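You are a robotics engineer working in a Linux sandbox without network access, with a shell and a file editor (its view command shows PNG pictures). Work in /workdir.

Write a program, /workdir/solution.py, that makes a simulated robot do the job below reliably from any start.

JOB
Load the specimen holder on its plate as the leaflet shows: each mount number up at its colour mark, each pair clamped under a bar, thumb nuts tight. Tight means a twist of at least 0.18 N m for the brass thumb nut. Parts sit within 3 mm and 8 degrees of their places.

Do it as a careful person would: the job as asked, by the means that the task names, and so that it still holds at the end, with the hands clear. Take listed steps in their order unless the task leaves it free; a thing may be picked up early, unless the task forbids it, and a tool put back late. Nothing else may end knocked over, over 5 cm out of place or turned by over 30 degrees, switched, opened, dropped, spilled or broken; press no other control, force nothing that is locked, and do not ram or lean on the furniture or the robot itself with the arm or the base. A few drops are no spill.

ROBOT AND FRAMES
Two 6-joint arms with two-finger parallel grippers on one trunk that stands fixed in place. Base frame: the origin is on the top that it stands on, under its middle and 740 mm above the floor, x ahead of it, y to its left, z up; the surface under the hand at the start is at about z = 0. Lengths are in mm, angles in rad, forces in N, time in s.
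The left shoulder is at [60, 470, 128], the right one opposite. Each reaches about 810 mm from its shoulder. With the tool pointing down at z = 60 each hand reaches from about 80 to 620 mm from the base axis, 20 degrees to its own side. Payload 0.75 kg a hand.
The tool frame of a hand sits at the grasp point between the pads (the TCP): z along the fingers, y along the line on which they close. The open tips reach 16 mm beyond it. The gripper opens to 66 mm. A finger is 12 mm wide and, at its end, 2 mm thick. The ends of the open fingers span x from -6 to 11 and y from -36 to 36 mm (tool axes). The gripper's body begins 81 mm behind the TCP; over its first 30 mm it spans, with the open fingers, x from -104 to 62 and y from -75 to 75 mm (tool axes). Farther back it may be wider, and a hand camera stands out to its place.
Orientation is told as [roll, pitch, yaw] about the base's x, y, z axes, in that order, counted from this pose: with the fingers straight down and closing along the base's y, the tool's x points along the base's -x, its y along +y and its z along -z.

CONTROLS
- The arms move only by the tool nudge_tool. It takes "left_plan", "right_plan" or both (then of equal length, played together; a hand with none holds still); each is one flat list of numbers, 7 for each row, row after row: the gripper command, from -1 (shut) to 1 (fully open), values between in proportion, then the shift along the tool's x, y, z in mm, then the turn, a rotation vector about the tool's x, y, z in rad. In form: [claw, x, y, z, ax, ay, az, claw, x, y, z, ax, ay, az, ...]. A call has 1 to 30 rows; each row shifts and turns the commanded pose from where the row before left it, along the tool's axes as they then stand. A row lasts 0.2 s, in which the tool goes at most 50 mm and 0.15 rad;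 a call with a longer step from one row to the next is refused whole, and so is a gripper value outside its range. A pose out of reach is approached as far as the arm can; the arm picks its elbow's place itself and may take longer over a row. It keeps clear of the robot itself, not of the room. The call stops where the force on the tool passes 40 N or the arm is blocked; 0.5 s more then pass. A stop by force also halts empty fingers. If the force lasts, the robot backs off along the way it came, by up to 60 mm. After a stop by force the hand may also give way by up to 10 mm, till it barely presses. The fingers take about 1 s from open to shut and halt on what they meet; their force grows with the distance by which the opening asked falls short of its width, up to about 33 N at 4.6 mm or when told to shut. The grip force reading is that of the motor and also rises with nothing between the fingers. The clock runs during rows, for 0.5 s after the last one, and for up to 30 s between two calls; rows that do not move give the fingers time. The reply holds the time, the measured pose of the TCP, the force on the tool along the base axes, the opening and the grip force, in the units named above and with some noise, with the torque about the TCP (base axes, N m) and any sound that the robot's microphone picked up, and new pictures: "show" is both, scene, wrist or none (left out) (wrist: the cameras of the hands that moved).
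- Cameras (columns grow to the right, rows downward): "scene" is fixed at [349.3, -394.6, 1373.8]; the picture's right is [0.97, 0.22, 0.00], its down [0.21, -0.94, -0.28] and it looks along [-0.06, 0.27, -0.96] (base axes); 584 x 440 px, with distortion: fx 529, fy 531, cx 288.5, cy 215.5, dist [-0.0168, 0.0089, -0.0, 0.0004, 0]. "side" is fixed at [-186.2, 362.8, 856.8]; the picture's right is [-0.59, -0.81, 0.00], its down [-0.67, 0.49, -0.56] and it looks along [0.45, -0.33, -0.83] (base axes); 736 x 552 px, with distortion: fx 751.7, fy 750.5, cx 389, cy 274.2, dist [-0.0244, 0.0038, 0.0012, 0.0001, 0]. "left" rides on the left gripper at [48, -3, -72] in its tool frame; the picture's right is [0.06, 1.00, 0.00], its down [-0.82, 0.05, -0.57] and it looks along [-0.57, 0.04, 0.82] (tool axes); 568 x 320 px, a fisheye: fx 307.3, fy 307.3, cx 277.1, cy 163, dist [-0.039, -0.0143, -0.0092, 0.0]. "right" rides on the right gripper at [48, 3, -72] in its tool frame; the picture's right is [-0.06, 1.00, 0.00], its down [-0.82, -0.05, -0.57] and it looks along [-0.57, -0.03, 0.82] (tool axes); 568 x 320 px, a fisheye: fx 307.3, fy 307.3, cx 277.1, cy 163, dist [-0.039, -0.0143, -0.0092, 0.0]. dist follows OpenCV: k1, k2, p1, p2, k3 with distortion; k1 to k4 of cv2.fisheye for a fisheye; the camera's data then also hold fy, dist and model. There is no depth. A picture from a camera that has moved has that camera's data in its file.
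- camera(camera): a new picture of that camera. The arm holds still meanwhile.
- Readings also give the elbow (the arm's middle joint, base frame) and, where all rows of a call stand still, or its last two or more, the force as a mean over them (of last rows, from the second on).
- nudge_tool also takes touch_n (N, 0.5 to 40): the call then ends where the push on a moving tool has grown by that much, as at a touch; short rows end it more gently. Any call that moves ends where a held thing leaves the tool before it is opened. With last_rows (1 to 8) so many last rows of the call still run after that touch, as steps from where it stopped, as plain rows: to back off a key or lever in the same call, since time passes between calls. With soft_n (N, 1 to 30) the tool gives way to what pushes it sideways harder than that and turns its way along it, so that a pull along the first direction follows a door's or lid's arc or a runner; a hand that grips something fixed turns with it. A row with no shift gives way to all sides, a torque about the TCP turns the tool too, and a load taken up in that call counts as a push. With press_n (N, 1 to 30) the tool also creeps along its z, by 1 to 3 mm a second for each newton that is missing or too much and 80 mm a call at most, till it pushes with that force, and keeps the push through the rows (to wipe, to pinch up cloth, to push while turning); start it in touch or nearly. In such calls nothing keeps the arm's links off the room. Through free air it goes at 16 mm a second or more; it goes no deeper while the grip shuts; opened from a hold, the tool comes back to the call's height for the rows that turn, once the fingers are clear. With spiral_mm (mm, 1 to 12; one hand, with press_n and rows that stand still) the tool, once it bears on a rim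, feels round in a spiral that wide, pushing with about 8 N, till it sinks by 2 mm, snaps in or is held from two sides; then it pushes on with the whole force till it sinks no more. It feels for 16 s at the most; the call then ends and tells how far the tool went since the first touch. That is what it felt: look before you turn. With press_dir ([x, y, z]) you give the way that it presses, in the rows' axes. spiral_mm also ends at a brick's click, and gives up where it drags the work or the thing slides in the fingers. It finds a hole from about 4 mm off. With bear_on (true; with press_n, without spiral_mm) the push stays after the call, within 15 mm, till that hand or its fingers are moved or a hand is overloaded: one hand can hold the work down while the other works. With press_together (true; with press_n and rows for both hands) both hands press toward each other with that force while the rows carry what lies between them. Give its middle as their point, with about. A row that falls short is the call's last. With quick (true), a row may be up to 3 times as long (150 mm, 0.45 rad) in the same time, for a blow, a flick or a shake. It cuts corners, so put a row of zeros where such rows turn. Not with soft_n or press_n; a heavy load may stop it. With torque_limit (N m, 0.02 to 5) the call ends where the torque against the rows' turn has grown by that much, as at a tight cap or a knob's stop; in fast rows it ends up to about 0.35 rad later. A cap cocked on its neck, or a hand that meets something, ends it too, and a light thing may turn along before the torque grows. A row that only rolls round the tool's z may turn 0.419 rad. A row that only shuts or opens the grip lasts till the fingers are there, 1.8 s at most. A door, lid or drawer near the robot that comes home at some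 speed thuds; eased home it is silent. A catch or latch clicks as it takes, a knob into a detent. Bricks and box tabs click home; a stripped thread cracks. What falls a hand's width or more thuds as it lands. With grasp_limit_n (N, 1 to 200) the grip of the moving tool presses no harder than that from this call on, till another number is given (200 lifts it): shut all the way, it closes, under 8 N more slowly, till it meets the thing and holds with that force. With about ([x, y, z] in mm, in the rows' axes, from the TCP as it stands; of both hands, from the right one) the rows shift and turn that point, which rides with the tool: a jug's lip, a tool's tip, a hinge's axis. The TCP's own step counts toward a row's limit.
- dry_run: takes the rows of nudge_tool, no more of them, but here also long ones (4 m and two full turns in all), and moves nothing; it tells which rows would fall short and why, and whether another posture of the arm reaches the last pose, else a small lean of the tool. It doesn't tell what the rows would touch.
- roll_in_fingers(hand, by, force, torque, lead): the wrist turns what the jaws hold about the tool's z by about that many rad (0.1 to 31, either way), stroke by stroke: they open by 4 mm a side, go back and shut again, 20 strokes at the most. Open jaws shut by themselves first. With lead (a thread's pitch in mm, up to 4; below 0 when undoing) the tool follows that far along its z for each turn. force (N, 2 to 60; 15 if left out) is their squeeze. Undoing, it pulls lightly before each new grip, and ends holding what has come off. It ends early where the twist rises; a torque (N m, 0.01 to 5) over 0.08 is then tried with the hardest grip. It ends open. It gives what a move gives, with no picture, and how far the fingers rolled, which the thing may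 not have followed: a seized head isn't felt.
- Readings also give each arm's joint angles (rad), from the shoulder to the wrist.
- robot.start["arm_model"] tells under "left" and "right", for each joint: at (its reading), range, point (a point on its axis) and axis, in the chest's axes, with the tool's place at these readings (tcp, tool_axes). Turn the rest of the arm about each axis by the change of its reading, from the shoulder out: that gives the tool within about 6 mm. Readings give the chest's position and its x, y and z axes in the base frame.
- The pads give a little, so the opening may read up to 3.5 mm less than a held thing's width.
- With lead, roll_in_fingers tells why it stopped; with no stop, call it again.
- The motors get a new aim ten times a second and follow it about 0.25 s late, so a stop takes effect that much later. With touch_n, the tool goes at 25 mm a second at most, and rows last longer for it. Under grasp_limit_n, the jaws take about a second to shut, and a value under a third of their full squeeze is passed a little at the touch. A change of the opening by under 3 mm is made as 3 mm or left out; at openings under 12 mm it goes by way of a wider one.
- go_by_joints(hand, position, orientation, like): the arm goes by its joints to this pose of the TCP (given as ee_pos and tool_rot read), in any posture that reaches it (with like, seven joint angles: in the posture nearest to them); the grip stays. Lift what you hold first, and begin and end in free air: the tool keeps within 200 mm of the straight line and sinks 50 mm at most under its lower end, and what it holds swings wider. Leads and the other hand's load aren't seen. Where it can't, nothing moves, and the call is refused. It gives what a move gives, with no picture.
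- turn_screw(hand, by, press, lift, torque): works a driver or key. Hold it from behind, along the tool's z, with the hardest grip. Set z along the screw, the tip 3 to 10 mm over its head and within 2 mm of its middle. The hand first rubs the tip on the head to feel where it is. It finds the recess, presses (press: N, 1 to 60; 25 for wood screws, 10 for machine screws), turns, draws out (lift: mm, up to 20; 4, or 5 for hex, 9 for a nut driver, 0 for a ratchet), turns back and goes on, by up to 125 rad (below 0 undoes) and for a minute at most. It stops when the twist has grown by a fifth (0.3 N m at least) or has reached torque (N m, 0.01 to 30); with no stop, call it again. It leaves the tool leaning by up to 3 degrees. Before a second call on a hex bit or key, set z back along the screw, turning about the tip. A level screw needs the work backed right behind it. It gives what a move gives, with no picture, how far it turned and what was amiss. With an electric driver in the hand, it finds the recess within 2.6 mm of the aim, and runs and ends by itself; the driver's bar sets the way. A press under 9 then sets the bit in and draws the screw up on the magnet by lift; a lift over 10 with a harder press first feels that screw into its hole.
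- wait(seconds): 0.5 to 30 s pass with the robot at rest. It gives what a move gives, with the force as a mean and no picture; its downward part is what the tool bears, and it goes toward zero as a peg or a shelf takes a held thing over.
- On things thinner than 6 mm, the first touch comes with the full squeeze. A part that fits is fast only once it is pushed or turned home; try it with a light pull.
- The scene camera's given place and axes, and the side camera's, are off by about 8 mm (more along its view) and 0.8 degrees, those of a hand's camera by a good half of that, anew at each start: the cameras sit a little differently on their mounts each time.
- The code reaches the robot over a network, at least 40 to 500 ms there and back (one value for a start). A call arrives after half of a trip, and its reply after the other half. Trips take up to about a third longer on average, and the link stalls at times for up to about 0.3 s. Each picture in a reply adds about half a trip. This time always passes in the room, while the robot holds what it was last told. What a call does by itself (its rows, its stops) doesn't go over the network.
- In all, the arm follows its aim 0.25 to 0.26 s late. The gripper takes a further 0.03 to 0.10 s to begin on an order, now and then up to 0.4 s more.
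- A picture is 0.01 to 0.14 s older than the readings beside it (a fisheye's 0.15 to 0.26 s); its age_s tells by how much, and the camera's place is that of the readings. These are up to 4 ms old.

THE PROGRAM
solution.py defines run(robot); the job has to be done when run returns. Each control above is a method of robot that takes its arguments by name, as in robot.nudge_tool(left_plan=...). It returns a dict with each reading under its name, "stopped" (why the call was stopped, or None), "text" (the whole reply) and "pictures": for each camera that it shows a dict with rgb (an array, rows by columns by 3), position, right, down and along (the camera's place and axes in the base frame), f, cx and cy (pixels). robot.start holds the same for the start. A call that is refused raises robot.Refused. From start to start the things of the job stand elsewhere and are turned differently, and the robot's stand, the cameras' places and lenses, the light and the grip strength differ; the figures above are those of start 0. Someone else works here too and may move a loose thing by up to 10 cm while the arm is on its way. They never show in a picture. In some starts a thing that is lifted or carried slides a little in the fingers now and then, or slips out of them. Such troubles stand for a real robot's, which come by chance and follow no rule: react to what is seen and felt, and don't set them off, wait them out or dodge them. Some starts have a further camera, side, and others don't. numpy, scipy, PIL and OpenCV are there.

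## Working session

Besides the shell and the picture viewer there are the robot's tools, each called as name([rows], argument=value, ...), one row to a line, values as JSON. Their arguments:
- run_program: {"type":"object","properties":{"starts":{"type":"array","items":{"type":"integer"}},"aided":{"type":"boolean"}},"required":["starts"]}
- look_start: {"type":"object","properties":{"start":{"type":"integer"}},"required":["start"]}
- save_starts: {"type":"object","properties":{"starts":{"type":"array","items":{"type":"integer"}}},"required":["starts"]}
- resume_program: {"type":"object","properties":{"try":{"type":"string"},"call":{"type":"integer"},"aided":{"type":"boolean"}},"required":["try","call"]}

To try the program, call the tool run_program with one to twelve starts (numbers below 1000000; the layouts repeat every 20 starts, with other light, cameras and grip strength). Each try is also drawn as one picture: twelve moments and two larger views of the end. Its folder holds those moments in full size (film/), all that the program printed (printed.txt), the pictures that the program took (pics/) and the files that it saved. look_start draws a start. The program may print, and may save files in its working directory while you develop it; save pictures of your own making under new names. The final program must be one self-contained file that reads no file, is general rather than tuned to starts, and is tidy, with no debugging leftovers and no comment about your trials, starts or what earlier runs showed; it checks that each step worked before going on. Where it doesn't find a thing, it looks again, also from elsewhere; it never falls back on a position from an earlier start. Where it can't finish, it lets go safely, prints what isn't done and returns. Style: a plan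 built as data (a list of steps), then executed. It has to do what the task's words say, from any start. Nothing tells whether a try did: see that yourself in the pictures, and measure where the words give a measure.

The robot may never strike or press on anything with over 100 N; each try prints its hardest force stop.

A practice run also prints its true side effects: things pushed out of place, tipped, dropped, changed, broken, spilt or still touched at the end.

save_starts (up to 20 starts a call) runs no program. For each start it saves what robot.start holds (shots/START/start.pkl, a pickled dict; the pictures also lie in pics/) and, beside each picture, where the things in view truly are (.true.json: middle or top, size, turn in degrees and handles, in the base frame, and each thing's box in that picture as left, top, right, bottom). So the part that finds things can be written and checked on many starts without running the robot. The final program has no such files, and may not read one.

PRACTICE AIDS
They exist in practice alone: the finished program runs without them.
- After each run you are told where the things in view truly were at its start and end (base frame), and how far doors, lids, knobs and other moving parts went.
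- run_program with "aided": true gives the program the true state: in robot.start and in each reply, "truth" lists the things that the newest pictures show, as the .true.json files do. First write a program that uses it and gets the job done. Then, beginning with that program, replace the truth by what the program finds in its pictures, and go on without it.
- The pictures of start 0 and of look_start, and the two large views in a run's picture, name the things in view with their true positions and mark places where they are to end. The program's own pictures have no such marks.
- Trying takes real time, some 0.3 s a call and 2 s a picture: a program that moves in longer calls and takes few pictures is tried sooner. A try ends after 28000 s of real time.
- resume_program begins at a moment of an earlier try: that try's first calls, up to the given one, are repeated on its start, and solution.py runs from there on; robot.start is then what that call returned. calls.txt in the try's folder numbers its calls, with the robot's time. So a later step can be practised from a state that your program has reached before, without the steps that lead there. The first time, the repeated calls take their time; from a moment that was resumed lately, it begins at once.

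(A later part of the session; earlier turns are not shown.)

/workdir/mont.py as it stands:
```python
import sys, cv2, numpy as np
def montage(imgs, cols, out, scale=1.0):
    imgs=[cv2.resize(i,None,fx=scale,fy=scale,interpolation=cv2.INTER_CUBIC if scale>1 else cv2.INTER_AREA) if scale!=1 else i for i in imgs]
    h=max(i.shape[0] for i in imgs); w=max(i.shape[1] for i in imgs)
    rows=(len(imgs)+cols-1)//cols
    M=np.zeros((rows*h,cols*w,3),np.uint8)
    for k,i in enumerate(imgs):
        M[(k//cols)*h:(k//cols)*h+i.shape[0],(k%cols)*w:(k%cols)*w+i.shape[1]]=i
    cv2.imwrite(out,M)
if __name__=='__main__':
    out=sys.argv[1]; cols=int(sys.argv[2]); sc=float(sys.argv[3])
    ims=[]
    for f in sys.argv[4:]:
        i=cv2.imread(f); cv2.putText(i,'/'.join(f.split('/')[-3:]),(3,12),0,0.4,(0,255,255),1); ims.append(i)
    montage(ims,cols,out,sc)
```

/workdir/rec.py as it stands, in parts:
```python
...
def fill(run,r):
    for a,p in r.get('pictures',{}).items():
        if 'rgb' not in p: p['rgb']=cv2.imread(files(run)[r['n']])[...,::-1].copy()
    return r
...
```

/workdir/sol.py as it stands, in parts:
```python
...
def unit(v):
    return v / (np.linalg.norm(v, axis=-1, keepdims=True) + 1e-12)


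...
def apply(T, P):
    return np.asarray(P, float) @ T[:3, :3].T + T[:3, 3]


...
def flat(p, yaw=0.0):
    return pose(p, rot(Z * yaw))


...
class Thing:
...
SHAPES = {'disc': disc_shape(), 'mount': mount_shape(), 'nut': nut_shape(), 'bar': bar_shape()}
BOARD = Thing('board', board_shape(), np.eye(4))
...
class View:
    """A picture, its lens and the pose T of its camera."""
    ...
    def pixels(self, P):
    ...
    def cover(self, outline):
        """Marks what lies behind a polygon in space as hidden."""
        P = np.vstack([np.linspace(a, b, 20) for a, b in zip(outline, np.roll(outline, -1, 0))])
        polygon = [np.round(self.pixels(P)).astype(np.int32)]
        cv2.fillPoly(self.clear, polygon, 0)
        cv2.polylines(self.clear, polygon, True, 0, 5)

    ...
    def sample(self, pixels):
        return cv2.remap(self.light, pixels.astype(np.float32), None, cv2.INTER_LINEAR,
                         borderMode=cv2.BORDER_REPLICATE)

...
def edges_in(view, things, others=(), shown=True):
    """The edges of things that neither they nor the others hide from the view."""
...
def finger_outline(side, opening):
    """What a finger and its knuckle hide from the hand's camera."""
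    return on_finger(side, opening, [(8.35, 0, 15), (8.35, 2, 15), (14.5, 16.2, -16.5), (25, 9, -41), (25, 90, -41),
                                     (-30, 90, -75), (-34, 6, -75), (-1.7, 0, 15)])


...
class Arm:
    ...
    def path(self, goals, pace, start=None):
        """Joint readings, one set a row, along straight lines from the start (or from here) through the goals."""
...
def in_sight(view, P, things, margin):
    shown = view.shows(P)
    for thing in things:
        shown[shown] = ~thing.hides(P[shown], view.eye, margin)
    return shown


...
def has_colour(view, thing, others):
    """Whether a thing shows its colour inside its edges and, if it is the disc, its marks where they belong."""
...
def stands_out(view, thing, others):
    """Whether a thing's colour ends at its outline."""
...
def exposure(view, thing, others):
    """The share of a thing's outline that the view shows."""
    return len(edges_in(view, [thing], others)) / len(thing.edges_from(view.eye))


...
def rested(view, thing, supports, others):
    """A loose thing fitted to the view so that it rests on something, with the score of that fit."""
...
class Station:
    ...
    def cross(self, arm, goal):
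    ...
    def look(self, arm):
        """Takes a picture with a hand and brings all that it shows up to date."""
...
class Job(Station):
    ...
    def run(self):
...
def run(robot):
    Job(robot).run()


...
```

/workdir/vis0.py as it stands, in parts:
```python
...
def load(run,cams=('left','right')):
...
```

```bash
cd /workdir && mkdir -p bak && cp -r src bak/src_015 && grep -v "found\|look \| host\| held" runs/015_start0/out.txt | cut -c1-210 | head -210
```

```text
[30 75]    forget nut brass [-131.94  -30.74   25.81] 0.38
[38 97] STEP disc onto the pins
[38 97] choose left [ -0.1  194.51  20.65] 0 None
[41 105]  pick disc steel [ -0.1  194.51  20.65] 0.84 change [0. 0. 0.] [0. 0. 0.] ('true', array([  0., 195.,  41.]), -90.0, 0)
[43 108]    at [ 0.1  -0.31  0.22]
[44 109]    gripped 23.2 33.4
[65 154] choose left [  0.03 140.43  20.16] 0 None
[68 165]  pick disc steel [  0.03 140.43  20.16] 0.64 change [0. 0. 0.] [0. 0. 0.] ('true', array([  0., 140.,  43.]), -91.0, 3)
[70 169]    at [ 0.    0.58 -0.36]
[71 170]    gripped 23.2 33.2
[73 174]    loose [-1.7  -0.22 -2.28] [ 1.14 -2.42 -0.01] ('true-hold', array([ -5.68,   0.07, -22.08]), 2)
[74 175]    lower 24 [ 0.67 -0.78 24.18] [-0.21  0.13  0.17] [-2.2, 6.1, -5.4]
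[75 176]    lower 21.5 [ 0.14 -0.17 24.21] [ 0.11 -0.21 -0.15] [0.9, -0.6, -3.3]
[76 177]    lower 19.5 [-1.55 -0.06 18.86] [0.03 0.19 0.33] [-2.5, 4.6, -4.0]
[77 178]    lower 18.5 [ 0.54 -1.21 19.82] [-0.12 -0.28 -0.23] [0.0, 0.6, -3.3]
[78 179]    lower 18 [ 1.28 -0.53 19.56] [-0.29  0.01  0.06] [0.0, -1.4, -2.7]
[79 181]    lower 11 [-0.75  0.47  9.72] [ 0.09 -0.05  0.17] [-0.5, -0.1, -2.2]
[80 183]    lower -4 [-0.04  0.2   0.95] [0.02 0.22 0.57] [-0.5, 1.5, 10.3]
[83 186]  placed disc onto the pins 318 0.92 [-0.06  0.01  0.9 ] [-0.06 -0.   -0.19] ('true', array([ 0.,  0., 45.]), -90.0, 0)
[83 186] STEP red mount 1 into its pocket
[83 186] choose right [ 104.15 -241.87   22.98] 0 None
[86 196]  pick mount red [ 103.9  -242.3    22.99] 0.86 change [-0.25 -0.43  0.01] [-0.    0.   -0.61] ('true', array([ 104., -242.,   23.]), 18.0, 0)
[88 200]    at [-0.3  -0.89 -0.18]
[89 201]    gripped 28.2 32.9
[91 206]    loose [-0.34  0.23 -0.33] [ 0.16 -1.66  0.01] ('true-hold', array([-0.85, -0.13, -0.36]), 1)
[94 209]    loose [ 0.12 -0.13 -0.24] [-0.1  -0.14  0.01] ('true-hold', array([ 0.47,  0.1 , -0.55]), 1)
[95 211]    lower 17 [-0.66  0.98 16.03] [0.11 0.04 0.46] [0.5, -1.1, -0.7]
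[96 212]    lower 14.5 [ 0.44 -0.02 15.11] [ 0.07 -0.01  0.05] [1.1, 2.0, 0.0]
[97 213]    lower 12.5 [ 0.54 -0.01 14.01] [ 0.06 -0.01 -0.07] [0.0, 0.7, 1.7]
[98 214]    lower 4 [0.66 1.36 7.2 ] [ 0.15 -0.07 -0.1 ] [-0.4, -1.9, 10.8]
[99 218]    wiggled 2 [0.32 1.03 0.2 ] [0.3, 1.8, 1.7]
[100 220]    lower -4 [0.34 1.08 0.1 ] [ 0.06 -0.03  0.15] [0.8, 1.4, 5.8]
[103 223]  placed red mount 1 into its pocket 53 0.87 [0.5  0.63 0.13] [-1.4   1.42 -1.74] ('true', array([-38.,  23.,  38.]), 49.0, 0)
[103 223] STEP red mount 2 into its pocket
[103 223] choose right [ -66.42 -150.86   23.02] 0 None
[105 227]  pick mount red [ -65.73 -150.84   23.06] 0.88 change [0.68 0.01 0.04] [-0.    0.    0.03] ('true', array([ -66., -151.,   23.]), -54.0, 0)
[107 230]    at [-0.12 -0.17  0.05]
[108 231]    gripped 28.5 33.4
[110 234]    loose [ 0.18  0.   -0.21] [-0.02 -1.56 -0.  ] ('true-hold', array([-0.33,  0.28, -0.37]), 0)
[113 237]    loose [ 0.03 -0.07 -0.19] [ 0.19 -0.04  0.01] ('true-hold', array([ 0.02,  0.52, -0.13]), 1)
[114 239]    lower 17 [ 0.13 -0.01 17.42] [-0.04 -0.11 -0.26] [1.0, 0.4, 0.3]
[115 240]    lower 14.5 [ 0.27  0.02 15.2 ] [ 0.04 -0.23  0.01] [1.2, 1.0, 1.9]
[116 241]    lower 12.5 [-0.22  0.34 11.14] [-0.04  0.08  0.11] [-0.5, -0.8, 0.6]
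[117 242]    lower 4 [0.05 0.17 4.7 ] [ 0.25 -0.1   0.06] [0.9, 0.8, 1.6]
[118 244]    lower -4 [ 0.17  0.51 -0.81] [ 0.29 -0.14  0.03] [-1.2, -0.1, 10.9]
[121 247]  placed red mount 2 into its pocket 51 0.91 [ 0.47  0.23 -0.99] [-0.51  1.23  0.4 ] ('true', array([-39., -22.,  38.]), -54.0, 0)
[121 247] STEP green mount 1 into its pocket
[121 247] choose right [ -72.51 -300.09   23.  ] 0 None
[123 252]  pick mount green [ -72.04 -299.8    23.  ] 0.82 change [ 0.47  0.29 -0.  ] [ 0.    0.   -0.24] ('true', array([ -72., -300.,   23.]), -45.0, 0)
[126 256]    at [ 0.01 -0.15  0.04]
[127 258]    gripped 28.5 33.2
[129 262]    loose [-0.12 -0.1  -1.24] [ 0.08 -1.69 -0.  ] ('true-hold', array([-0.4 , -0.01, -0.34]), 1)
[132 265]    loose [ 0.15 -0.04 -0.38] [ 0.06  0.03 -0.  ] ('true-hold', array([ 1.01,  0.01, -0.89]), 2)
[133 266]    lower 17 [-1.09 -0.68 17.3 ] [-0.27  0.22  0.14] [-2.0, -4.5, -1.4]
[134 268]    lower 14.5 [ 0.73 -0.1  14.06] [ 0.01 -0.07 -0.23] [1.3, 0.3, 0.6]
[135 268]    lower 12.5 [-0.74 -0.62 11.69] [ 0.12  0.15 -0.06] [1.4, 2.0, 0.6]
[136 270]    lower 11.5 [-0.4  -1.02 12.06] [-0.11 -0.02 -0.07] [-3.0, -3.0, -0.6]
[137 271]    lower 11 [-0.21 -0.61 11.77] [-0.09  0.04  0.28] [-2.1, -3.1, -0.1]
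[138 272]    lower 4 [1.2  1.56 6.24] [ 0.17 -0.2  -0.2 ] [-0.2, -0.6, 6.8]
[139 274]    lower -4 [1.63 1.02 5.52] [ 0.68 -0.49 -0.27] [-3.2, -6.1, 17.8]
[140 278]    wiggled 2 [ 1.37  1.   -0.95] [-0.4, -1.5, 7.5]
[143 281]  placed green mount 1 into its pocket 48 0.85 [ 0.43  0.88 -0.65] [0.05 2.01 0.1 ] ('true', array([  0., -44.,  38.]), -88.0, 0)
[143 281] STEP green mount 2 into its pocket
[143 281] choose right [  37.69 -189.19   22.95] 0 None
[145 285]  pick mount green [  37.25 -189.93   22.93] 0.82 change [-0.45 -0.74 -0.01] [-0.    0.   -6.99] ('true', array([  37., -190.,   23.]), -34.0, 0)
[147 288]    at [-0.23 -0.99  0.89]
[148 290]    gripped 28.2 32.9
[150 294]    loose [-0.27 -0.07  0.19] [-0.02  0.88  0.  ] ('true-hold', array([0.75, 0.65, 0.06]), 1)
[153 297]    loose [-0.21  0.08  0.42] [0.06 0.1  0.  ] ('true-hold', array([ 0.41,  0.64, -0.12]), 1)
[154 298]    lower 17 [ 0.78 -0.75 13.99] [-0.41  0.29 -0.23] [-1.9, -1.7, 0.3]
[155 299]    lower 14.5 [ 1.04  0.99 16.37] [ 0.17 -0.11  0.09] [2.7, 4.6, -0.7]
[156 301]    lower 12.5 [ 0.24  0.14 14.17] [ 0.26 -0.09  0.24] [-1.0, -0.8, 0.6]
[157 302]    lower 4 [-0.88 -0.12  1.37] [-0.21  0.15  0.14] [0.9, -0.2, 1.2]
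[158 304]    lower -4 [-0.02  0.85 -0.94] [ 0.02  0.01 -0.34] [-0.5, 0.7, 12.4]
[161 307]  placed green mount 2 into its pocket 48 0.78 [-0.6  -0.21  0.7 ] [ 0.03 -1.28 -0.22] ('true', array([ 39., -22.,  38.]), 0.0, 0)
[161 307] STEP black mount 1 into its pocket
[161 307] choose right [ -50.   -200.44   22.93] 0 None
[163 311]    forget nut brass [  -0.74 -329.87   19.52] 0.86
[163 311]  pick mount black [ -49.53 -199.73   22.97] 0.83 change [0.47 0.71 0.04] [-0.    0.    0.55] ('true', array([ -50., -200.,   23.]), -90.0, 0)
[165 316]    at [ 0.83 -0.74  0.02]
[166 317]    gripped 28.5 33.0
[168 323]    loose [-0.3  -0.03 -0.11] [-0.1   0.91  0.01] ('true-hold', array([-0.35,  0.76, -0.87]), 1)
[171 327]    loose [ 0.35 -0.1  -0.51] [ 0.3  -2.49  0.02] ('true-hold', array([-0.16,  0.97, -1.32]), 1)
[172 328]    lower 17 [-1.21 -0.06 15.07] [-0.31  0.19 -0.1 ] [-2.4, -3.5, -1.3]
[173 329]    lower 14.5 [-0.92  0.66 15.15] [ 0.09 -0.05  0.01] [3.5, 4.9, -0.5]
[174 330]    lower 12.5 [ 1.43 -0.47 11.23] [-0.09  0.04 -0.  ] [-3.2, -5.1, -0.1]
[175 331]    lower 11.5 [ 0.35  0.92 13.36] [ 0.24  0.04 -0.11] [3.5, 5.1, -2.0]
[176 332]    lower 11 [ 1.11  0.16 11.01] [ 0.05 -0.21  0.11] [2.6, 4.0, -1.3]
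[177 334]    lower 4 [-0.32 -0.05  3.86] [ 0.13  0.1  -0.  ] [0.0, 0.8, 1.1]
[178 335]    lower -4 [-0.09  0.55 -1.06] [ 0.09 -0.06  0.03] [1.2, -0.2, 9.8]
[181 339]  placed black mount 1 into its pocket 44 0.77 [0.15 0.19 0.57] [ 0.46 -0.04 -0.1 ] ('true', array([40., 23., 38.]), -16.0, 0)
[181 339] STEP black mount 2 into its pocket
[181 339] choose right [  60.67 -129.62   22.91] 0 None
[183 345]  pick mount black [  59.94 -129.91   23.03] 0.74 change [-0.73 -0.29  0.12] [0.   0.   2.17] ('true', array([  60., -130.,   23.]), 109.0, 0)
[185 349]    at [ 0.59 -0.6   0.88]
[186 350]    gripped 28.2 32.8
[188 356]    loose [-0.09  0.05 -0.28] [ 0.12 -1.74  0.01] ('true-hold', array([ 0.09,  0.06, -0.24]), 1)
[192 361]    loose [-0.03 -0.06  0.  ] [ 0.08 -0.46  0.  ] ('true-hold', array([-0.35,  0.36, -0.02]), 1)
[193 363]    lower 17 [ 0.98  0.2  19.15] [-0.    0.17 -0.1 ] [-3.2, -5.4, -1.2]
[194 364]    lower 14.5 [-0.44 -0.13 14.54] [-0.24  0.11 -0.07] [2.4, 7.5, -0.7]
[195 365]    lower 12.5 [-0.84 -0.18 12.75] [-0.12  0.11 -0.09] [4.7, 6.7, -0.1]
[196 366]    lower 11.5 [0.03 0.64 9.22] [ 0.24 -0.13  0.39] [2.9, 4.1, 0.2]
[197 368]    lower 4 [-0.09 -0.16  5.41] [ 0.11 -0.13  0.14] [0.5, 1.2, 0.2]
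[198 369]    lower -4 [-0.17 -0.07  0.1 ] [ 0.26 -0.25 -0.25] [-0.9, -1.1, 7.9]
[201 372]  placed black mount 2 into its pocket 42 0.78 [-0.46  0.02 -0.05] [1.49 2.15 0.05] ('true', array([ 0., 45., 38.]), 56.0, 0)
[201 372] STEP bar over the red pair
[201 372] choose left [-55.43 335.    25.  ] 0 None
[204 384]    forget bar black [-55.43 335.    25.  ] 0.74
[204 384]  pick bar black [-55.43 335.    25.  ] 0.77 change [0. 0. 0.] [0. 0. 0.] ('true', array([-55., 335.,  25.]), -90.0, 0)
[204 384] choose left [ -0.29 334.97  25.01] 0 None
[206 388]  pick bar black [ -0.62 335.15  25.1 ] 0.65 change [-0.33  0.17  0.09] [-0.    0.    0.38] ('true', array([  0., 335.,  25.]), -90.0, 0)
[208 393]    at [ 0.56 -0.11 -0.21]
[209 394]    gripped 15.5 33.0
[212 402] choose left [ 54.85 335.05  24.98] 0 None
[214 405]  pick bar black [ 54.5  335.15  25.09] 0.81 change [-0.35  0.1   0.11] [-0.   -0.    0.03] ('true', array([ 55., 335.,  25.]), -90.0, 0)
[216 409]    at [-0.98 -0.2   0.14]
[217 411]    gripped 15.5 33.1
[219 416]    loose [ 0.28  0.1  -1.83] [-0.09  2.79  0.03] ('true-hold', array([-0.05,  0.5 , -0.61]), 1)
[220 418]    lower 25 [-0.89  1.69 24.24] [ 0.26 -0.14  0.06] [3.5, -6.4, -0.1]
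[221 419]    lower 22.5 [ 0.33 -1.34 23.14] [-0.59 -0.39  0.13] [0.4, -0.9, 1.1]
[222 420]    lower 20.5 [-0.26 -0.3  20.67] [-0.15 -0.04 -0.02] [-0.2, 1.3, -0.6]
[223 421]    lower 12 [ 0.02  1.28 10.96] [0.2  0.02 0.04] [0.0, 0.2, 0.8]
[224 423]    lower -4 [0.08 0.19 0.66] [-0.03  0.    0.02] [-0.7, 1.6, 14.2]
[227 426]  placed bar over the red pair 66 0.75 [ 0.1  -0.27  0.9 ] [ 2.69  0.13 -0.02] ('true', array([-39.,   0.,  54.]), -90.0, 0)
[227 426] STEP bar over the green pair
[227 426] choose left [-55.86 334.79  25.01] 0 [-111.  -60.   17.]
[229 432]    forget bar black [-55.86 334.79  25.01] 0.57
[229 432]  pick bar black [-55.86 334.79  25.01] 0.79 change [0. 0. 0.] [0. 0. 0.] ('true', array([-55., 335.,  25.]), -90.0, 0)
[234 450]    forget nut brass [  -0.35 -333.25   21.96] 0.69
[241 472] choose left [-55.61 335.24  25.03] 0 [-111.   80.   17.]
[244 483]  pick bar black [-55.3  335.06  25.09] 0.79 change [ 0.31 -0.18  0.06] [-0.    0.    0.52] ('true', array([-55., 335.,  25.]), -90.0, 0)
[246 487]    at [-0.15  0.37 -1.05]
[247 488]    gripped 15.5 32.9
[249 492]    loose [ 0.23  0.2  -1.82] [-0.06  3.02  0.27] ('true-hold', array([ 0.23,  0.14, -0.41]), 1)
[251 496]  set down [ 0.07  2.03 -0.98]
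[254 499]    forget bar black [-111.   80.   17.] 0.61
[270 537] TROUBLE no hand can move it
[271 541] TROUBLE no hand can move it
[272 543] TROUBLE no hand can move it
[273 545] END cpu 59
```

```bash
cd /workdir && python - <<'E'
import pickle,numpy as np
np.set_printoptions(precision=2,suppress=True,linewidth=200)
for run,ns in(('015_start0',(45,210)),('015_start1',(272,323))):
    log=pickle.load(open(f'runs/{run}/log.pkl','rb'))
    for n,k,r in log[1:]:
        if r.get('n') in ns:
            P=np.reshape(k['left_plan'],(-1,7)); print(run,r['n']); print(np.c_[np.linalg.norm(P[:,1:4],axis=1),np.linalg.norm(P[:,4:],axis=1)*100].T.round(0)); print('\n'.join(l for l in r['text'].split('\n') if not l.startswith(('right','chest','left_el','left_jo','left jo'))))
E
sed -n '/STEP nut/,$p' runs/015_start1/out.txt | grep -v "found\|look \| loose" | cut -c1-230
```

```text
015_start0 45
[[16. 12.  7. 11. 18. 26. 31. 32. 31. 26. 18.  7.  0.  0.]
 [ 2.  0.  0.  2.  0.  0.  0.  0.  0.  0.  0.  0.  0.  0.]]
clock: 112.8
left_ee_pos: [319.6, 2.9, 84.4]
left_tool_rot: [0.054, -0.208, -1.077]
left_ft_force: [1.2, -2.5, 1.0]
left_torque: [0.08, 0.07, 0.01]
left_finger_gap: 0.0
left_grasp_force: 26.1
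stopped in row 10 (left hand): the held thing left the tool; the commanded pose is now the measured one
015_start0 210
[[14. 10. 10.  4.  7. 12. 19. 24. 29. 32. 34. 34. 33. 32. 29. 24. 19. 12.  4.  0.  0.]
 [ 3.  0.  0.  0.  2.  0.  0.  0.  0.  0.  0.  0.  0.  0.  0.  0.  0.  0.  0.  0.  0.]]
clock: 398.0
left_ee_pos: [299.7, 123.9, 78.4]
left_tool_rot: [0.046, 0.026, -1.585]
left_ft_force: [-0.2, 0.4, -0.6]
left_torque: [-0.01, 0.0, 0.0]
left_finger_gap: 0.0
left_grasp_force: 24.4
stopped in row 12 (left hand): the held thing left the tool; the commanded pose is now the measured one
015_start1 272
[[ 0.  0.  0.  0.  0.  0.  0.  0.  0.  0.  0.  0.  0.  0.  0.  0.]
 [ 0. 40. 40. 40. 40. 40. 40. 40. 40. 40. 40. 40. 40. 40. 40.  0.]]
clock: 570.8
left_ee_pos: [284.9, 60.2, 87.2]
left_tool_rot: [0.058, 0.028, 2.456]
left_ft_force: [-0.7, 0.5, 0.2]
left_torque: [-0.09, -0.02, 0.01]
left_finger_gap: 0.0
left_grasp_force: 25.9
stopped in row 16 (left hand): the held thing left the tool; the commanded pose is now the measured one
015_start1 323
[[ 0.  0.  0.  0.  0.  0.  0.  0.  0.  0.  0.  0.  0.  0.  0.  0.]
 [ 0. 40. 40. 40. 40. 40. 40. 40. 40. 40. 40. 40. 40. 40. 40.  0.]]
clock: 684.1
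left_ee_pos: [288.8, 73.3, 90.9]
left_tool_rot: [0.031, -0.012, 1.506]
left_ft_force: [-0.5, 0.2, 0.7]
left_torque: [-0.06, 0.01, 0.02]
left_finger_gap: 25.0
left_grasp_force: 12.7
stops so far: 1, the hardest at 46 N
stopped in row 16 (left hand): the force on the tool passed its limit at 46 N (the readings are from after the stop); the commanded pose is now the measured one
[220 432] STEP nut tight on the red pair
[220 432] choose right [ -59.98 -329.63   19.52] 0 [-111.  -140.    19.5]
[223 441]  pick nut brass [ -58.96 -329.71   19.59] 0.82 change [ 1.02 -0.07  0.07] [-0.   -0.    0.09] ('true', array([ -60., -330.,   20.]), -90.0, 0)
[225 446]    at [-0.57  0.82  0.02]
[226 447]    gripped 24.5 33.3
[228 451]    held [0.93, 0.88] [-0.   -0.15 -0.25] [ 0.09  1.38 -0.01] at [ 0.13 -0.14 12.74]
[230 455]  set down [ 0.   -0.93 -0.17]
[233 459] choose left [-110.91 -138.5    19.56] 0 None
[236 470]  pick nut brass [-111.24 -139.52   19.42] 0.83 change [-0.33 -1.02 -0.14] [ 0.    0.   -1.11] ('true', array([-111., -140.,   20.]), -60.0, 0)
[238 473]    at [-0.77 -0.07 -0.85]
[239 475]    gripped 24.7 33.3
[242 486]    held [0.91, 0.86] [ 0.34  0.09 -0.08] [-0.12  1.54  0.  ] at [ 0.95  0.09 12.57]
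[242 486]    host 135 0.93 [-0.45 -0.34  0.68] [ 0.07 -0.1  -0.06]
[243 488]    lower 15 [-0.68 -0.13 13.82] [-0.05  0.38  0.39] [-2.2, 3.8, -0.7]
[244 489]    lower 12.5 [ 0.74 -0.29 13.89] [-0.09 -0.13  0.14] [1.5, -3.3, 0.0]
[245 491]    lower 10.5 [-0.34  0.35 10.67] [ 0.02  0.12 -0.05] [0.8, -0.3, 1.5]
[246 492]    lower 4 [-0.    0.84  5.77] [ 0.02  0.13 -0.04] [-1.0, 0.4, 11.6]
[247 494]    first -1.3 [0.54 0.56 5.54] [-1.2, 1.6, 4.5] [-0.25, -0.12, 0.04] ('true', array([-39.,   0.,  72.]), 32.0, 0)
[248 496]    first 0.1 [0.24 0.87 5.24] [0.2, 0.9, 5.0] [-0.14, -0.05, 0.04] ('true', array([-39.,   0.,  72.]), -47.0, 0)
[249 498]    first 1.4 [-0.17  0.61  4.24] [-2.2, 3.5, 3.7] [-0.29, -0.24, 0.05] ('true', array([-39.,   0.,  72.]), -124.0, 0)
[250 500]    first 2.8 [-0.44  0.28  4.12] [-1.0, 0.8, 7.2] [-0.02, 0.01, -0.01] ('true', array([-39.,  -1.,  72.]), 157.0, 0)
[253 506]    regrip [-0.52 -0.05  0.64]
[254 511]    stroke 3.1 -0.42 [-0.14  1.17  1.2 ] [1.6, -4.1, -0.1] 0.08 0.011 25.0 13.2 ('true', array([-39.,   0.,  71.]), -161.0, 0) 0
[256 516]    regrip [-0.78 -0.25 -1.  ]
[257 521]    stroke 2.2 -0.39 [ 0.91 -0.76 -0.42] [-0.9, 1.8, 0.9] -0.02 0.01 25.0 13.4 ('true', array([-39.,   0.,  70.]), -121.0, 0) 0
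[259 526]    regrip [-0.56  1.23 -0.38]
[260 531]    stroke 1.2 -0.29 [-1.63  1.94  0.31] [1.3, -4.0, 0.1] 0.03 0.009 24.8 15.4 ('true', array([-39.,   0.,  69.]), -83.0, 0) 0
[262 536]    regrip [ 0.13 -0.39  0.51]
[263 540]    stroke 0.2 -1.36 [ 2.26 -1.07  0.13] [-0.6, 2.5, 1.2] 0.01 0.01 24.8 12.5 ('true', array([-39.,   0.,  68.]), -38.0, 0) 0
[265 546]    regrip [ 0.08 -0.07  0.43]
[266 550]    stroke -0.8 -0.29 [-0.4   0.74  0.34] [1.6, -2.0, -0.5] 0.06 0.003 24.8 12.3 ('true', array([-39.,   0.,  67.]), 1.0, 0) 0
[268 556]    regrip [ 0.06 -0.75 -0.59]
[269 560]    stroke -1.8 -0.08 [ 1.46 -1.16 -0.67] [-1.1, 1.4, -0.2] 0.1 0.013 25.0 13.6 ('true', array([-39.,  -1.,  66.]), 103.0, 0) 0
[271 565]    regrip [ 1.2  -0.08  0.26]
[272 571] TROUBLE the left arm was stopped (stopped in row 16 (left hand): the held thing left the tool; the commanded pose is now the measured one)
[274 575] choose right [ 106.75 -336.07   19.46] 0 [-111.  -140.    19.5]
[278 592]    forget nut brass [ 106.75 -336.07   19.46] 0.08
[278 592]  pick nut brass [ 106.75 -336.07   19.46] 0.87 change [0. 0. 0.] [0. 0. 0.] ('true', array([ 102., -332.,   20.]), 126.0, 0)
[278 592] choose right [ 102.83 -331.84   19.48] 0 [-111.  -140.    19.5]
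[280 595]  pick nut brass [ 102.72 -331.48   19.49] 0.8 change [-0.11  0.36  0.01] [-0.   -0.   -0.02] ('true', array([ 102., -332.,   20.]), 126.0, 0)
[283 600]    at [0.04 0.57 0.13]
[284 601]    gripped 24.3 32.7
[286 606]    held [0.87, 0.82] [ 0.1  -0.3  -0.27] [-0.27  1.11  0.  ] at [ 0.98 -0.29 14.19]
[288 610]  set down [-0.08 -0.02 -0.14]
[291 614] choose left [-111.1  -139.83   19.57] 0 None
[294 625]  pick nut brass [-111.49 -140.72   19.41] 0.84 change [-0.39 -0.89 -0.16] [ 0.    0.   -3.01] ('true', array([-112., -141.,   20.]), 170.0, 0)
[296 628]    at [-0.8  -0.21  0.87]
[297 630]    gripped 25.0 12.2
[300 641]    held [0.88, 0.85] [0.25 0.15 0.01] [ 0.    1.56 -0.01] at [-0.48  0.16  9.95]
[300 641]    host 38 0.27 [-0.88 -1.05 -1.55] [ 0.03  0.2  -0.74]
[301 644]    lower 15 [-0.47  0.64 15.  ] [-0.13  0.3   0.4 ] [-1.5, 3.4, -1.2]
[302 645]    lower 12.5 [-0.35  0.46 14.92] [-0.01  0.25  0.29] [-1.4, 1.3, 7.6]
[303 646]    lower 10.5 [ 0.13 -0.29 14.48] [-0.   -0.15 -0.06] [-0.9, 3.0, 9.6]
[304 648]    lower 4 [ 0.17 -1.36 12.52] [-0.79 -0.35 -0.53] [-2.1, 5.8, 20.8]
[305 650]    first -1.3 [ -9.4  -12.49  12.35] [-3.1, -3.8, 16.0] [0.03, 0.07, 0.15] ('true', array([-43.,   5.,  66.]), 100.0, 0)
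[306 652]    first 0.1 [-12.14 -10.65  12.12] [-7.3, 1.3, 15.9] [0.05, -0.21, 0.16] ('true', array([-43.,   5.,  66.]), 100.0, 0)
[307 654]    first 1.4 [-14.32 -10.85  12.09] [-6.5, 1.4, 19.3] [0.33, 0.12, 0.13] ('true', array([-43.,   4.,  66.]), 100.0, 0)
[308 656]    first 2.8 [-10.82  -8.23  12.24] [-4.9, 1.1, 18.0] [0.27, -0.11, 0.1] ('true', array([-42.,   4.,  66.]), 100.0, 0)
[313 664]    held [0.68, 0.84] [-0.52  0.04 -3.28] [ 0.22  0.97 -0.02] at [-1.    0.2   6.68]
[313 664]    host 43 0.32 [-0.98 -1.01  1.14] [ 0.16 -0.07 -0.37]
[314 667]    lower 15 [ 0.16  0.25 16.17] [-0.29 -0.16 -0.12] [-2.2, 4.1, 1.4]
[315 668]    lower 12.5 [ 0.16  0.25 16.17] [-0.29 -0.16 -0.12] [-1.3, 4.6, 9.1]
[316 670]    lower 10.5 [ 0.16  0.15 16.07] [-0.29 -0.16 -0.12] [-0.4, 3.7, 15.8]
[317 671]    lower 4 [ 0.34  0.07 15.93] [-0.8  -0.32 -0.21] [-4.0, 10.0, 29.7]
[318 673]    first -1.3 [ -2.56 -12.76  15.59] [-2.4, -5.1, 19.1] [0.14, 0.09, 0.14] ('true', array([-40.,  -8.,  66.]), 99.0, 0)
[319 675]    first 0.1 [-14.22 -13.94  15.43] [-7.5, 2.7, 25.8] [0.28, -0.15, 0.26] ('true', array([-40.,  -8.,  66.]), 99.0, 0)
[320 677]    first 1.4 [-2.27 -5.87 15.4 ] [-3.8, 4.2, 20.8] [-0.05, -0.11, 0.03] ('true', array([-41.,  -6.,  82.]), 103.0, 2)
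[321 679]    first 2.8 [ 9.42 -4.31 15.6 ] [2.6, -0.5, 17.8] [-0.27, 0.01, 0.15] ('true', array([-40.,  -9.,  66.]), 100.0, 0)
[323 684] TROUBLE the left arm was stopped (stopped in row 16 (left hand): the force on the tool passed its limit at 46 N (the readings are from after the stop); the commanded pose is now the measured one)
[328 699] choose right [  18.16 -359.64   19.51] 0 [-111.  -140.    19.5]
[331 709]  pick nut brass [  18.2  -359.44   19.51] 0.84 change [ 0.04  0.2  -0.  ] [-0.    0.    0.05] ('true', array([  18., -360.,   20.]), -55.0, 0)
[333 713]    at [-0.79  0.3   0.26]
[334 714]    gripped 24.5 32.8
[336 719]    held [0.94, 0.87] [-0.06 -0.24 -0.09] [ 0.27  1.37 -0.01] at [ 0.53 -0.23 12.45]
[338 722]  set down [-0.31 -0.75 -0.31]
[341 727] choose left [-110.29 -139.28   19.53] 0 None
[344 738]  pick nut brass [-111.23 -140.26   19.41] 0.86 change [-0.94 -0.97 -0.12] [ 0.    0.   -6.13] ('true', array([-111., -140.,   20.]), -11.0, 0)
[346 742]    at [0.27 0.3  1.26]
[347 744]    gripped 25.0 12.8
[350 755]    held [0.89, 0.83] [ 0.03  0.1  -0.25] [-0.06  1.24 -0.  ] at [ 0.76  0.11 14.56]
[350 755]    host 41 0.29 [-0.53 -1.04 -0.35] [0.05 0.24 0.02]
[351 757]    lower 15 [-0.2  1.2 15. ] [0.23 0.56 0.29] [-2.6, 4.4, -0.7]
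[352 759]    lower 12.5 [ 0.68  0.07 14.79] [ 0.01 -0.16  0.14] [1.2, -0.9, 7.9]
[353 760]    lower 10.5 [ 0.87  0.01 14.27] [-0.21 -0.22  0.06] [0.2, 2.6, 8.9]
[354 761]    lower 9.5 [ 1.25 -0.61 12.56] [-0.58 -0.37 -0.09] [0.1, 1.1, 11.3]
[355 762]    lower 9 [ 1.24 -0.7  12.45] [-0.6  -0.32  0.02] [-0.3, 5.1, 8.0]
[356 764]    lower 4 [ 0.88 -1.09  7.95] [-0.5  -0.28  0.16] [-0.7, 1.6, 13.5]
[357 766]    first -1.5 [12.08  3.33  7.79] [4.5, 0.4, 12.3] [-0.19, -0.08, 0.17] ('true', array([-39., -12.,  66.]), 100.0, 0)
[358 768]    first -0.1 [8.72 1.9  7.87] [3.7, -0.5, 12.2] [-0.15, 0.09, 0.1] ('true', array([-29.,   0.,  82.]), 11.0, 1)
[359 770]    first 1.4 [6.62 2.32 2.82] [3.1, 0.6, 7.3] [-0.07, -0.11, 0.07] ('true', array([-33.,   1.,  81.]), -72.0, 1)
[360 772]    first 2.8 [20.07 11.42 -0.68] [5.7, 4.2, 5.5] [-0.11, -0.07, 0.04] ('true', array([-40., -12.,  66.]), 100.0, 0)
[365 781]    held [0.3, 0.4] [-0.02  0.98 -2.98] [ 0.35 -9.72  0.13] at [ 0.74  1.09 11.57]
[365 781]    host 38 0.28 [ 0.9  -0.31 -1.66] [ 0.07 -0.01 -0.52]
[366 784]    lower 15 [ 0.01 -0.32 15.74] [-0.03 -0.1  -0.03] [1.4, -0.7, 0.1]
[367 785]    lower 12.5 [-0.37 -0.63 12.12] [-0.06  0.02 -0.17] [-0.8, 1.0, 0.8]
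[368 786]    lower 10.5 [-0.18 -0.76 11.01] [-0.18 -0.02  0.04] [0.9, -2.2, 0.8]
[369 787]    lower 4 [ 0.23 -0.85  7.93] [-0.38 -0.29 -0.36] [-1.6, 1.3, 12.3]
[370 789]    first -1.5 [14.68  7.76  3.33] [6.1, 1.7, 1.0] [-0.1, -0.06, 0.13] ('true', array([-27.,   5.,  82.]), 91.0, 6)
[371 791]    first -0.1 [15.88 10.47  3.08] [2.5, 3.8, 2.0] [-0.03, -0.05, -0.02] ('true', array([-38., -14.,  66.]), 100.0, 0)
[372 793]    first 1.4 [6.69 4.84 2.5 ] [0.0, 1.7, 1.3] [-0.08, -0.01, 0.06] ('true', array([-30.,   6.,  81.]), -74.0, 2)
[373 795]    first 2.8 [17.88  9.58  2.12] [3.8, 3.0, 3.4] [-0.04, -0.02, 0.06] ('true', array([-38., -15.,  66.]), 100.0, 0)
[378 804]    held [0.4, 0.47] [-0.9   0.23 -6.7 ] [-0.14 -0.11  0.01] at [-0.14  0.34  7.86]
[378 804]    host 35 0.25 [ 1.21  0.13 -0.18] [-0.02  0.12 -0.3 ]
[379 806]    lower 15 [ 0.8  -0.1  15.66] [-0.08  0.06  0.08] [0.4, -0.1, 0.7]
[380 808]    lower 12.5 [-0.01 -0.51 14.67] [-0.09  0.06  0.07] [0.3, -0.3, 2.1]
[381 809]    lower 10.5 [ 0.49  0.18 10.3 ] [-0.03 -0.15 -0.09] [0.1, 0.2, 0.0]
[382 810]    lower 4 [ 0.12 -0.36  8.08] [-0.17 -0.06 -0.23] [-1.2, 3.4, 11.5]
[383 812]    first -1.5 [11.02  2.99  7.99] [3.0, 0.5, 7.8] [-0.2, -0.13, 0.09] ('true', array([-31.,   1.,  86.]), 90.0, 4)
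[384 814]    first -0.1 [7.16 1.67 8.17] [1.7, 0.0, 6.9] [-0.13, -0.01, 0.06] ('true', array([-34.,   4.,  86.]), 8.0, 2)
[385 816]    first 1.4 [7.58 4.36 2.56] [2.5, 1.7, 2.7] [-0.06, 0.0, 0.06] ('true', array([-29.,   6.,  81.]), -74.0, 4)
[386 818]    first 2.8 [17.64  9.99  2.48] [5.9, 3.9, 4.9] [0.03, -0.06, 0.03] ('true', array([-38., -15.,  66.]), 100.0, 0)
[391 827]    held [0.48, 0.44] [-0.31  0.37 -0.07] [ 0.17 -0.51 -0.01] at [ 0.45  0.48 14.49]
[391 827]    host 36 0.25 [ 0.98  0.37 -1.05] [-0.02  0.13 -0.17]
[392 829]    lower 15 [ 0.32 -0.11 14.98] [-0.02 -0.23 -0.06] [0.2, -0.8, 1.2]
[393 830]    lower 12.5 [-0.25 -0.1  12.37] [-0.   -0.1   0.04] [0.3, -0.9, 0.9]
[394 832]    lower 10.5 [-0.07 -0.11 10.96] [ 0.   -0.09 -0.09] [0.9, -1.0, 1.7]
[395 833]    lower 4 [ 0.24 -0.84  8.24] [-0.14 -0.01  0.  ] [0.5, 1.8, 10.6]
[396 835]    first -1.5 [11.25  3.7   8.1 ] [3.6, 0.6, 9.6] [-0.07, -0.03, 0.08] ('true', array([-31.,   1.,  86.]), 91.0, 6)
[397 837]    first -0.1 [10.21  2.6   8.18] [3.6, -2.4, 7.9] [-0.08, 0.01, 0.08] ('true', array([-31.,   5.,  86.]), 9.0, 5)
[398 839]    first 1.4 [7.84 4.52 2.52] [1.8, 0.7, 1.1] [-0.06, -0.07, 0.05] ('true', array([-29.,   6.,  81.]), -73.0, 5)
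[399 841]    first 2.8 [17.81 10.34  1.26] [4.7, 2.0, 3.3] [-0.04, -0.01, 0.06] ('true', array([-38., -15.,  66.]), 100.0, 0)
[402 848] TROUBLE it does not go into its seat
[404 851] END cpu 68
```

```bash
cd /workdir && cat pics.py; python pics.py 015_start0 3 47 65 204 212 229 254; head -5 runs/015_start1/calls.txt; sed -n '268,273p' runs/015_start1/calls.txt | cut -c1-200; python - <<'E'
import pickle,numpy as np
log=pickle.load(open('/workdir/runs/015_start1/log.pkl','rb'))
for n,k,r in log[1:]:
    if 262<=r['n']<=273: print(r['n'],r.get('left_ee_pos'),r.get('left_finger_gap'),r.get('left_torque'))
E
```

```text
import sys, cv2
from rec import files
from mont import montage
run='runs/'+sys.argv[1]; F=files(run); ims=[]
for n in map(int,sys.argv[3:]):
    i=cv2.imread(F[n]); cv2.putText(i,str(n),(3,14),0,.5,(0,255,255),1); ims.append(i)
montage(ims,int(sys.argv[2]),'v/m.png')
1 4.9 s nudge_tool
2 9.0 s nudge_tool
3 9.2 s camera
4 9.5 s camera
5 15.3 s nudge_tool
268 555.5 s nudge_tool
269 560.0 s nudge_tool
270 564.1 s nudge_tool
271 565.2 s nudge_tool
272 570.8 s nudge_tool
273 572.5 s nudge_tool
262 [278.1, 64.3, 84.3] 34.7 [0.08, 0.04, 0.01]
263 [280.3, 63.6, 83.0] 24.8 [-0.09, 0.05, 0.01]
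264 [278.8, 62.4, 83.2] 34.9 [0.11, 0.04, -0.02]
265 [278.1, 64.6, 83.3] 34.9 [0.08, 0.08, 0.01]
266 [277.6, 65.4, 83.0] 24.8 [0.0, 0.06, 0.06]
267 [277.6, 65.7, 83.9] 34.7 [0.12, 0.06, -0.02]
268 [278.1, 63.9, 82.1] 34.7 [-0.02, -0.07, 0.0]
269 [279.5, 63.5, 82.0] 25.0 [0.01, -0.05, 0.1]
270 [279.1, 62.7, 81.9] 34.9 [0.12, 0.0, -0.01]
271 [279.2, 64.6, 82.9] 34.9 [-0.07, 0.02, 0.01]
272 [284.9, 60.2, 87.2] 0.0 [-0.09, -0.02, 0.01]
273 [284.9, 60.3, 87.2] 36.0 [-0.07, -0.02, 0.05]Traceback (most recent call last):
  File "/workdir/pics.py", line 6, in <module>
    i=cv2.imread(F[n]); cv2.putText(i,str(n),(3,14),0,.5,(0,255,255),1); ims.append(i)
                 ~^^^
KeyError: 47
```

View /workdir/v/m.png

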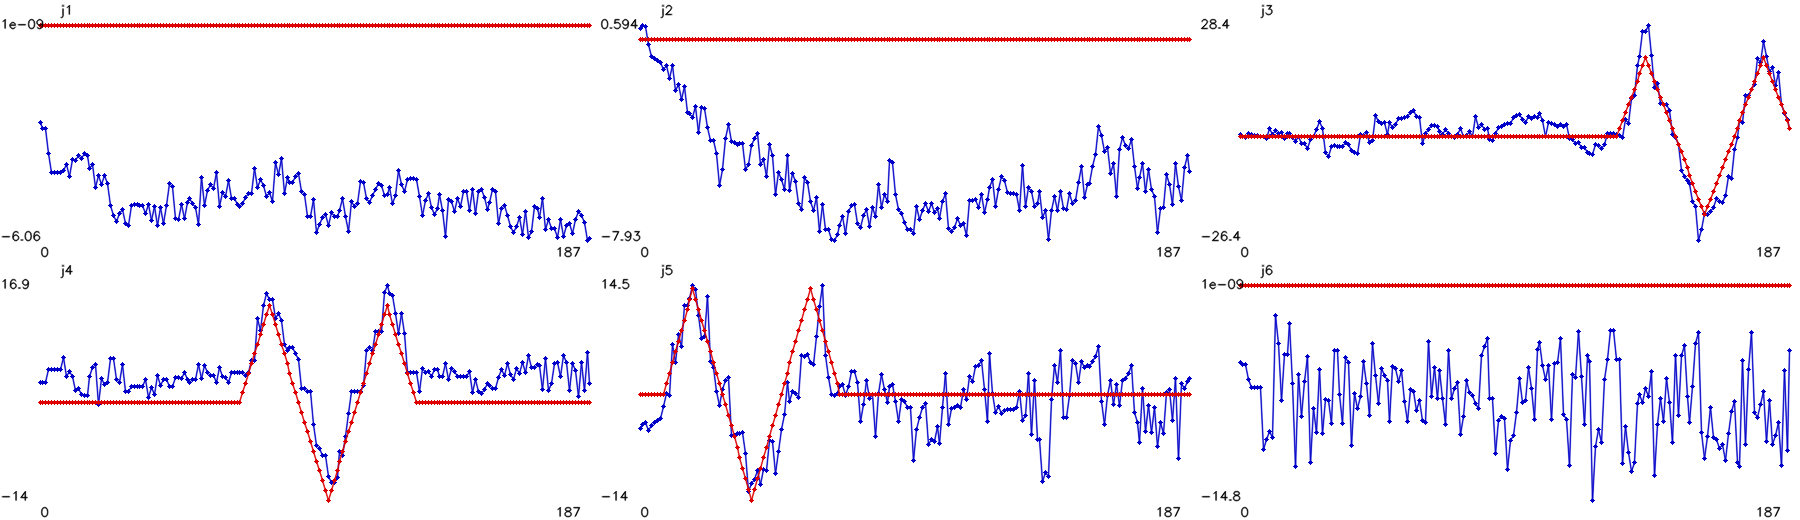

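```bash
cd /workdir && sed -i 's/    i=cv2.imread(F\[n\])/    n=max(k for k in F if k<=n); i=cv2.imread(F[n])/' pics.py && python pics.py 015_start0 3 50 65 204 214 229 241 254 262 270
```

```text
(no output)
```

View /workdir/v/m.png

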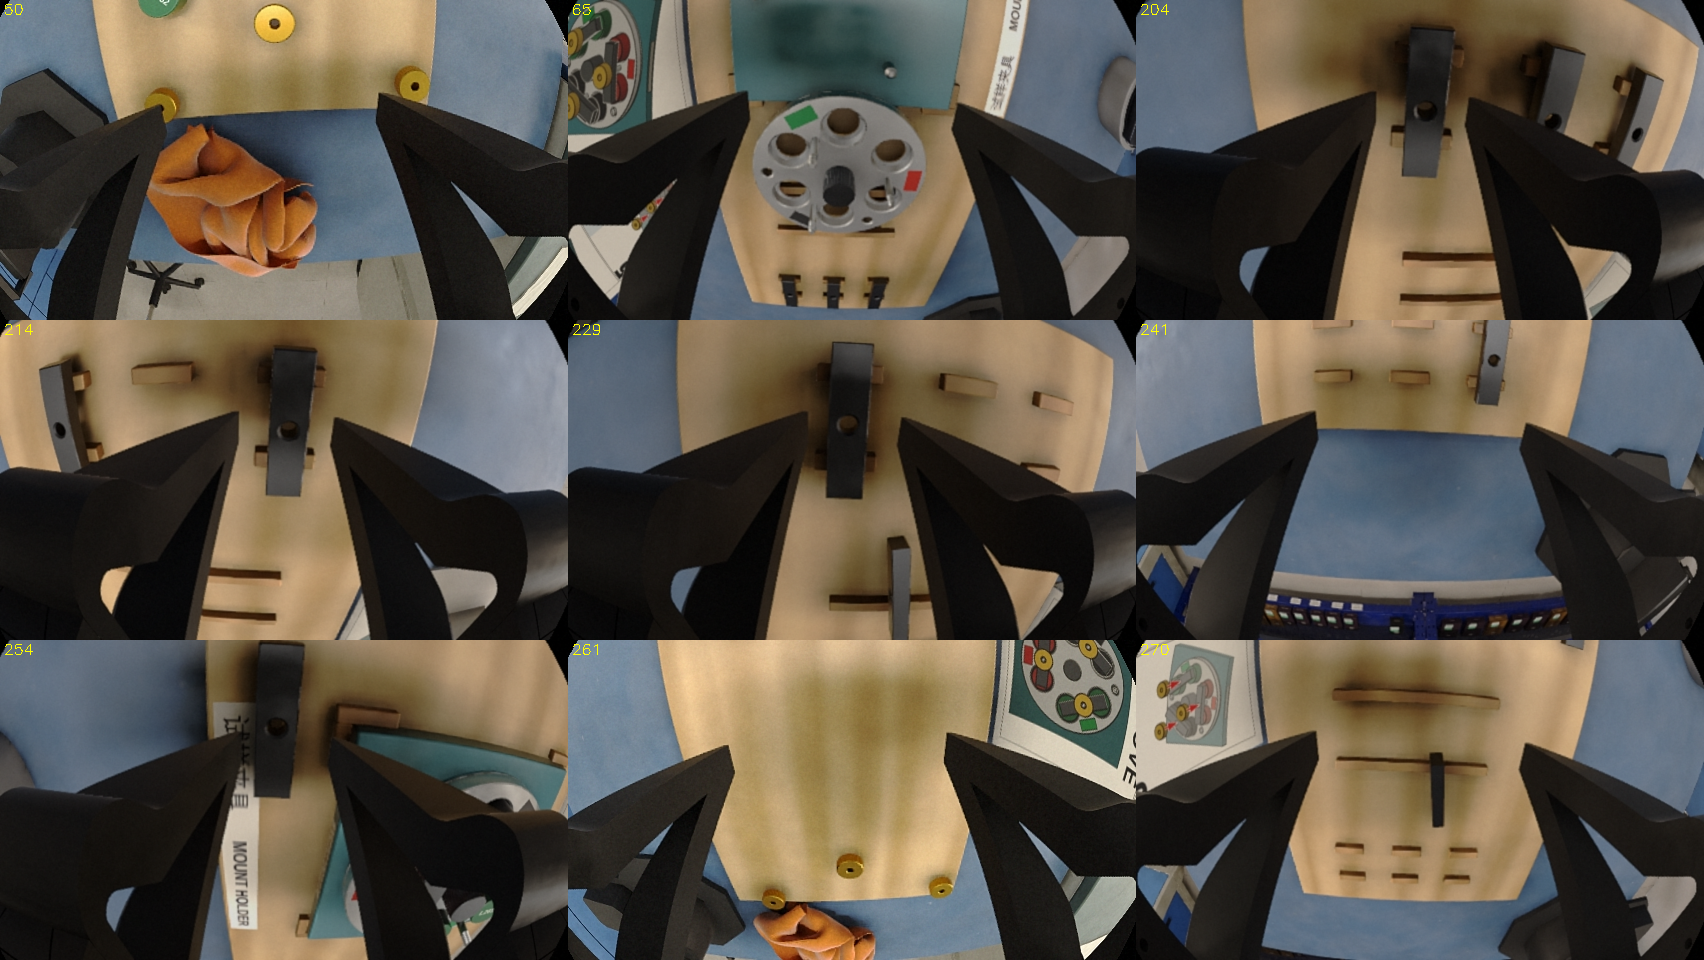

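```bash
cd /workdir && cat > dv.py <<'E'
"""Rebuilds the view and known things of a recorded look."""
from u1 import *
from rec import fill
import functools
@functools.cache
def load(run): return pickle.load(open(f'runs/{run}/log.pkl','rb')),pickle.load(open(f'runs/{run}/looks.pkl','rb'))
def mk(ts):
    return [Thing(k,SHAPES[k],T,c,s) for k,c,T,s in ts]
def get(run,n):
    log,looks=load(run); n=max(k for k in looks if k<=n); L=looks[n]
    r=fill('runs/'+run,next(r for _,_,r in log[1:] if r.get('n')==n))
    v=View(r['pictures'][L['side']],L['T']); v.wood=L['wood']; v.L=L; v.n=n
    for s in(-1,1): v.cover(apply(L['tool'],finger_outline(s,L['opening'])))
    return v,mk(L['loose']),mk(L['placed']),mk(L['held'])
def before(run,n):
    looks=load(run)[1]; L=looks[max(k for k in looks if k<n)]; return mk(L['loose']),mk(L['placed'])
def logs(v,P):
    r,g,b=np.moveaxis(np.log(v.sample(v.pixels(P[None]))[0]+0.003)-v.wood,-1,0); return np.c_[r-g,b-g,(r+g+b)/3]
def truths(run,n):
    log=load(run)[0]; y0={1:65,16:65,13:15}.get(int(run.split('start')[-1].split('_')[0])%20,-35)
    r=next(r for _,_,r in log[1:] if r.get('n')==n)
    return [(t['name'],np.array(t['centre'])-(320,y0,0),t['yaw'],t['tilt']) for t in r.get('truth',[]) if 'yaw' in t]
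E
cat > exp/b1.py <<'E'
import sys; sys.path.insert(0,'/workdir')
from dv import *
for run,n,p in(('015_start0',204,(-55,335,25)),('015_start0',229,(-55,335,25)),('015_start0',254,(-111,78,17)),('015_start0',163,None),('015_start0',234,None)):
    v,loose,placed,held=get(run,n)
    t=Thing('bar',SHAPES['bar'],flat(p,np.pi/2),'black') if p else Thing('nut',SHAPES['nut'],flat((0,-330,19.5)),'brass')
    oth=[o for o in loose+placed if np.linalg.norm(o.p-t.p)>15]
    f=rested(v,t,[BOARD]+placed,oth); print(n,f.p,round(f.score,2),has_colour(v,f,oth),stands_out(v,f,oth),'expo',exposure(v,f,oth),v.wood)
    P=f.p+0.78*(edges_in(v,[f],oth)[:,:3]-f.p); print(np.percentile(logs(v,P),[10,50,90],axis=0).T.ravel())
    E=edges_in(v,[f],oth); rays=E[:,:3]-v.eye; aside=4*unit(np.cross(rays,E[:,3:])); P=v.eye+1.5*np.vstack([rays+aside,rays-aside]); P=P[in_sight(v,P,[f,*oth],2)]
    print(np.percentile(logs(v,P),[10,50,90],axis=0).T.ravel())
E
python exp/b1.py
```

```text
204 [-55.34 335.31  25.12] 0.74 True False expo 1.0 [-1.01 -1.45 -2.11]
[-0.41 -0.38 -0.32  0.53  0.58  0.62 -3.5  -2.69 -1.3 ]
[-0.07  0.11  0.29 -0.53 -0.22  0.06 -3.29 -1.54 -0.21]
229 [-55.46 334.82  25.07] 0.57 True False expo 1.0 [-1.2 -1.6 -2.2]
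[-0.36 -0.33 -0.03  0.26  0.54  0.57 -3.55 -3.17 -1.77]
[-0.06  0.19  0.43 -0.65 -0.33 -0.01 -3.18 -1.6  -0.29]
254 [-111.01   77.8    16.99] 0.61 True False expo 0.8674698795180723 [-0.87 -1.28 -1.9 ]
[-0.36 -0.32 -0.21  0.47  0.54  0.58 -4.06 -3.36 -2.93]
[-0.25  0.    0.27 -0.48 -0.14  0.43 -3.25 -1.65 -0.2 ]
163 [   0.43 -329.99   19.48] 0.86 True False expo 1.0 [-0.83 -1.19 -1.89]
[ 0.07  0.11  0.57 -2.67 -1.43 -0.71 -1.85 -0.48  0.14]
[-0.06 -0.01  0.02 -0.08  0.05  0.07 -0.16  0.29  0.62]
234 [  -0.42 -330.02   19.53] 0.83 True False expo 1.0 [-0.78 -1.11 -1.86]
[ 0.33  0.37  0.88 -2.22 -2.05 -1.13 -2.49 -1.72 -1.63]
[-0.02  0.05  0.13 -0.57 -0.5  -0.19 -1.   -0.82 -0.32]
```

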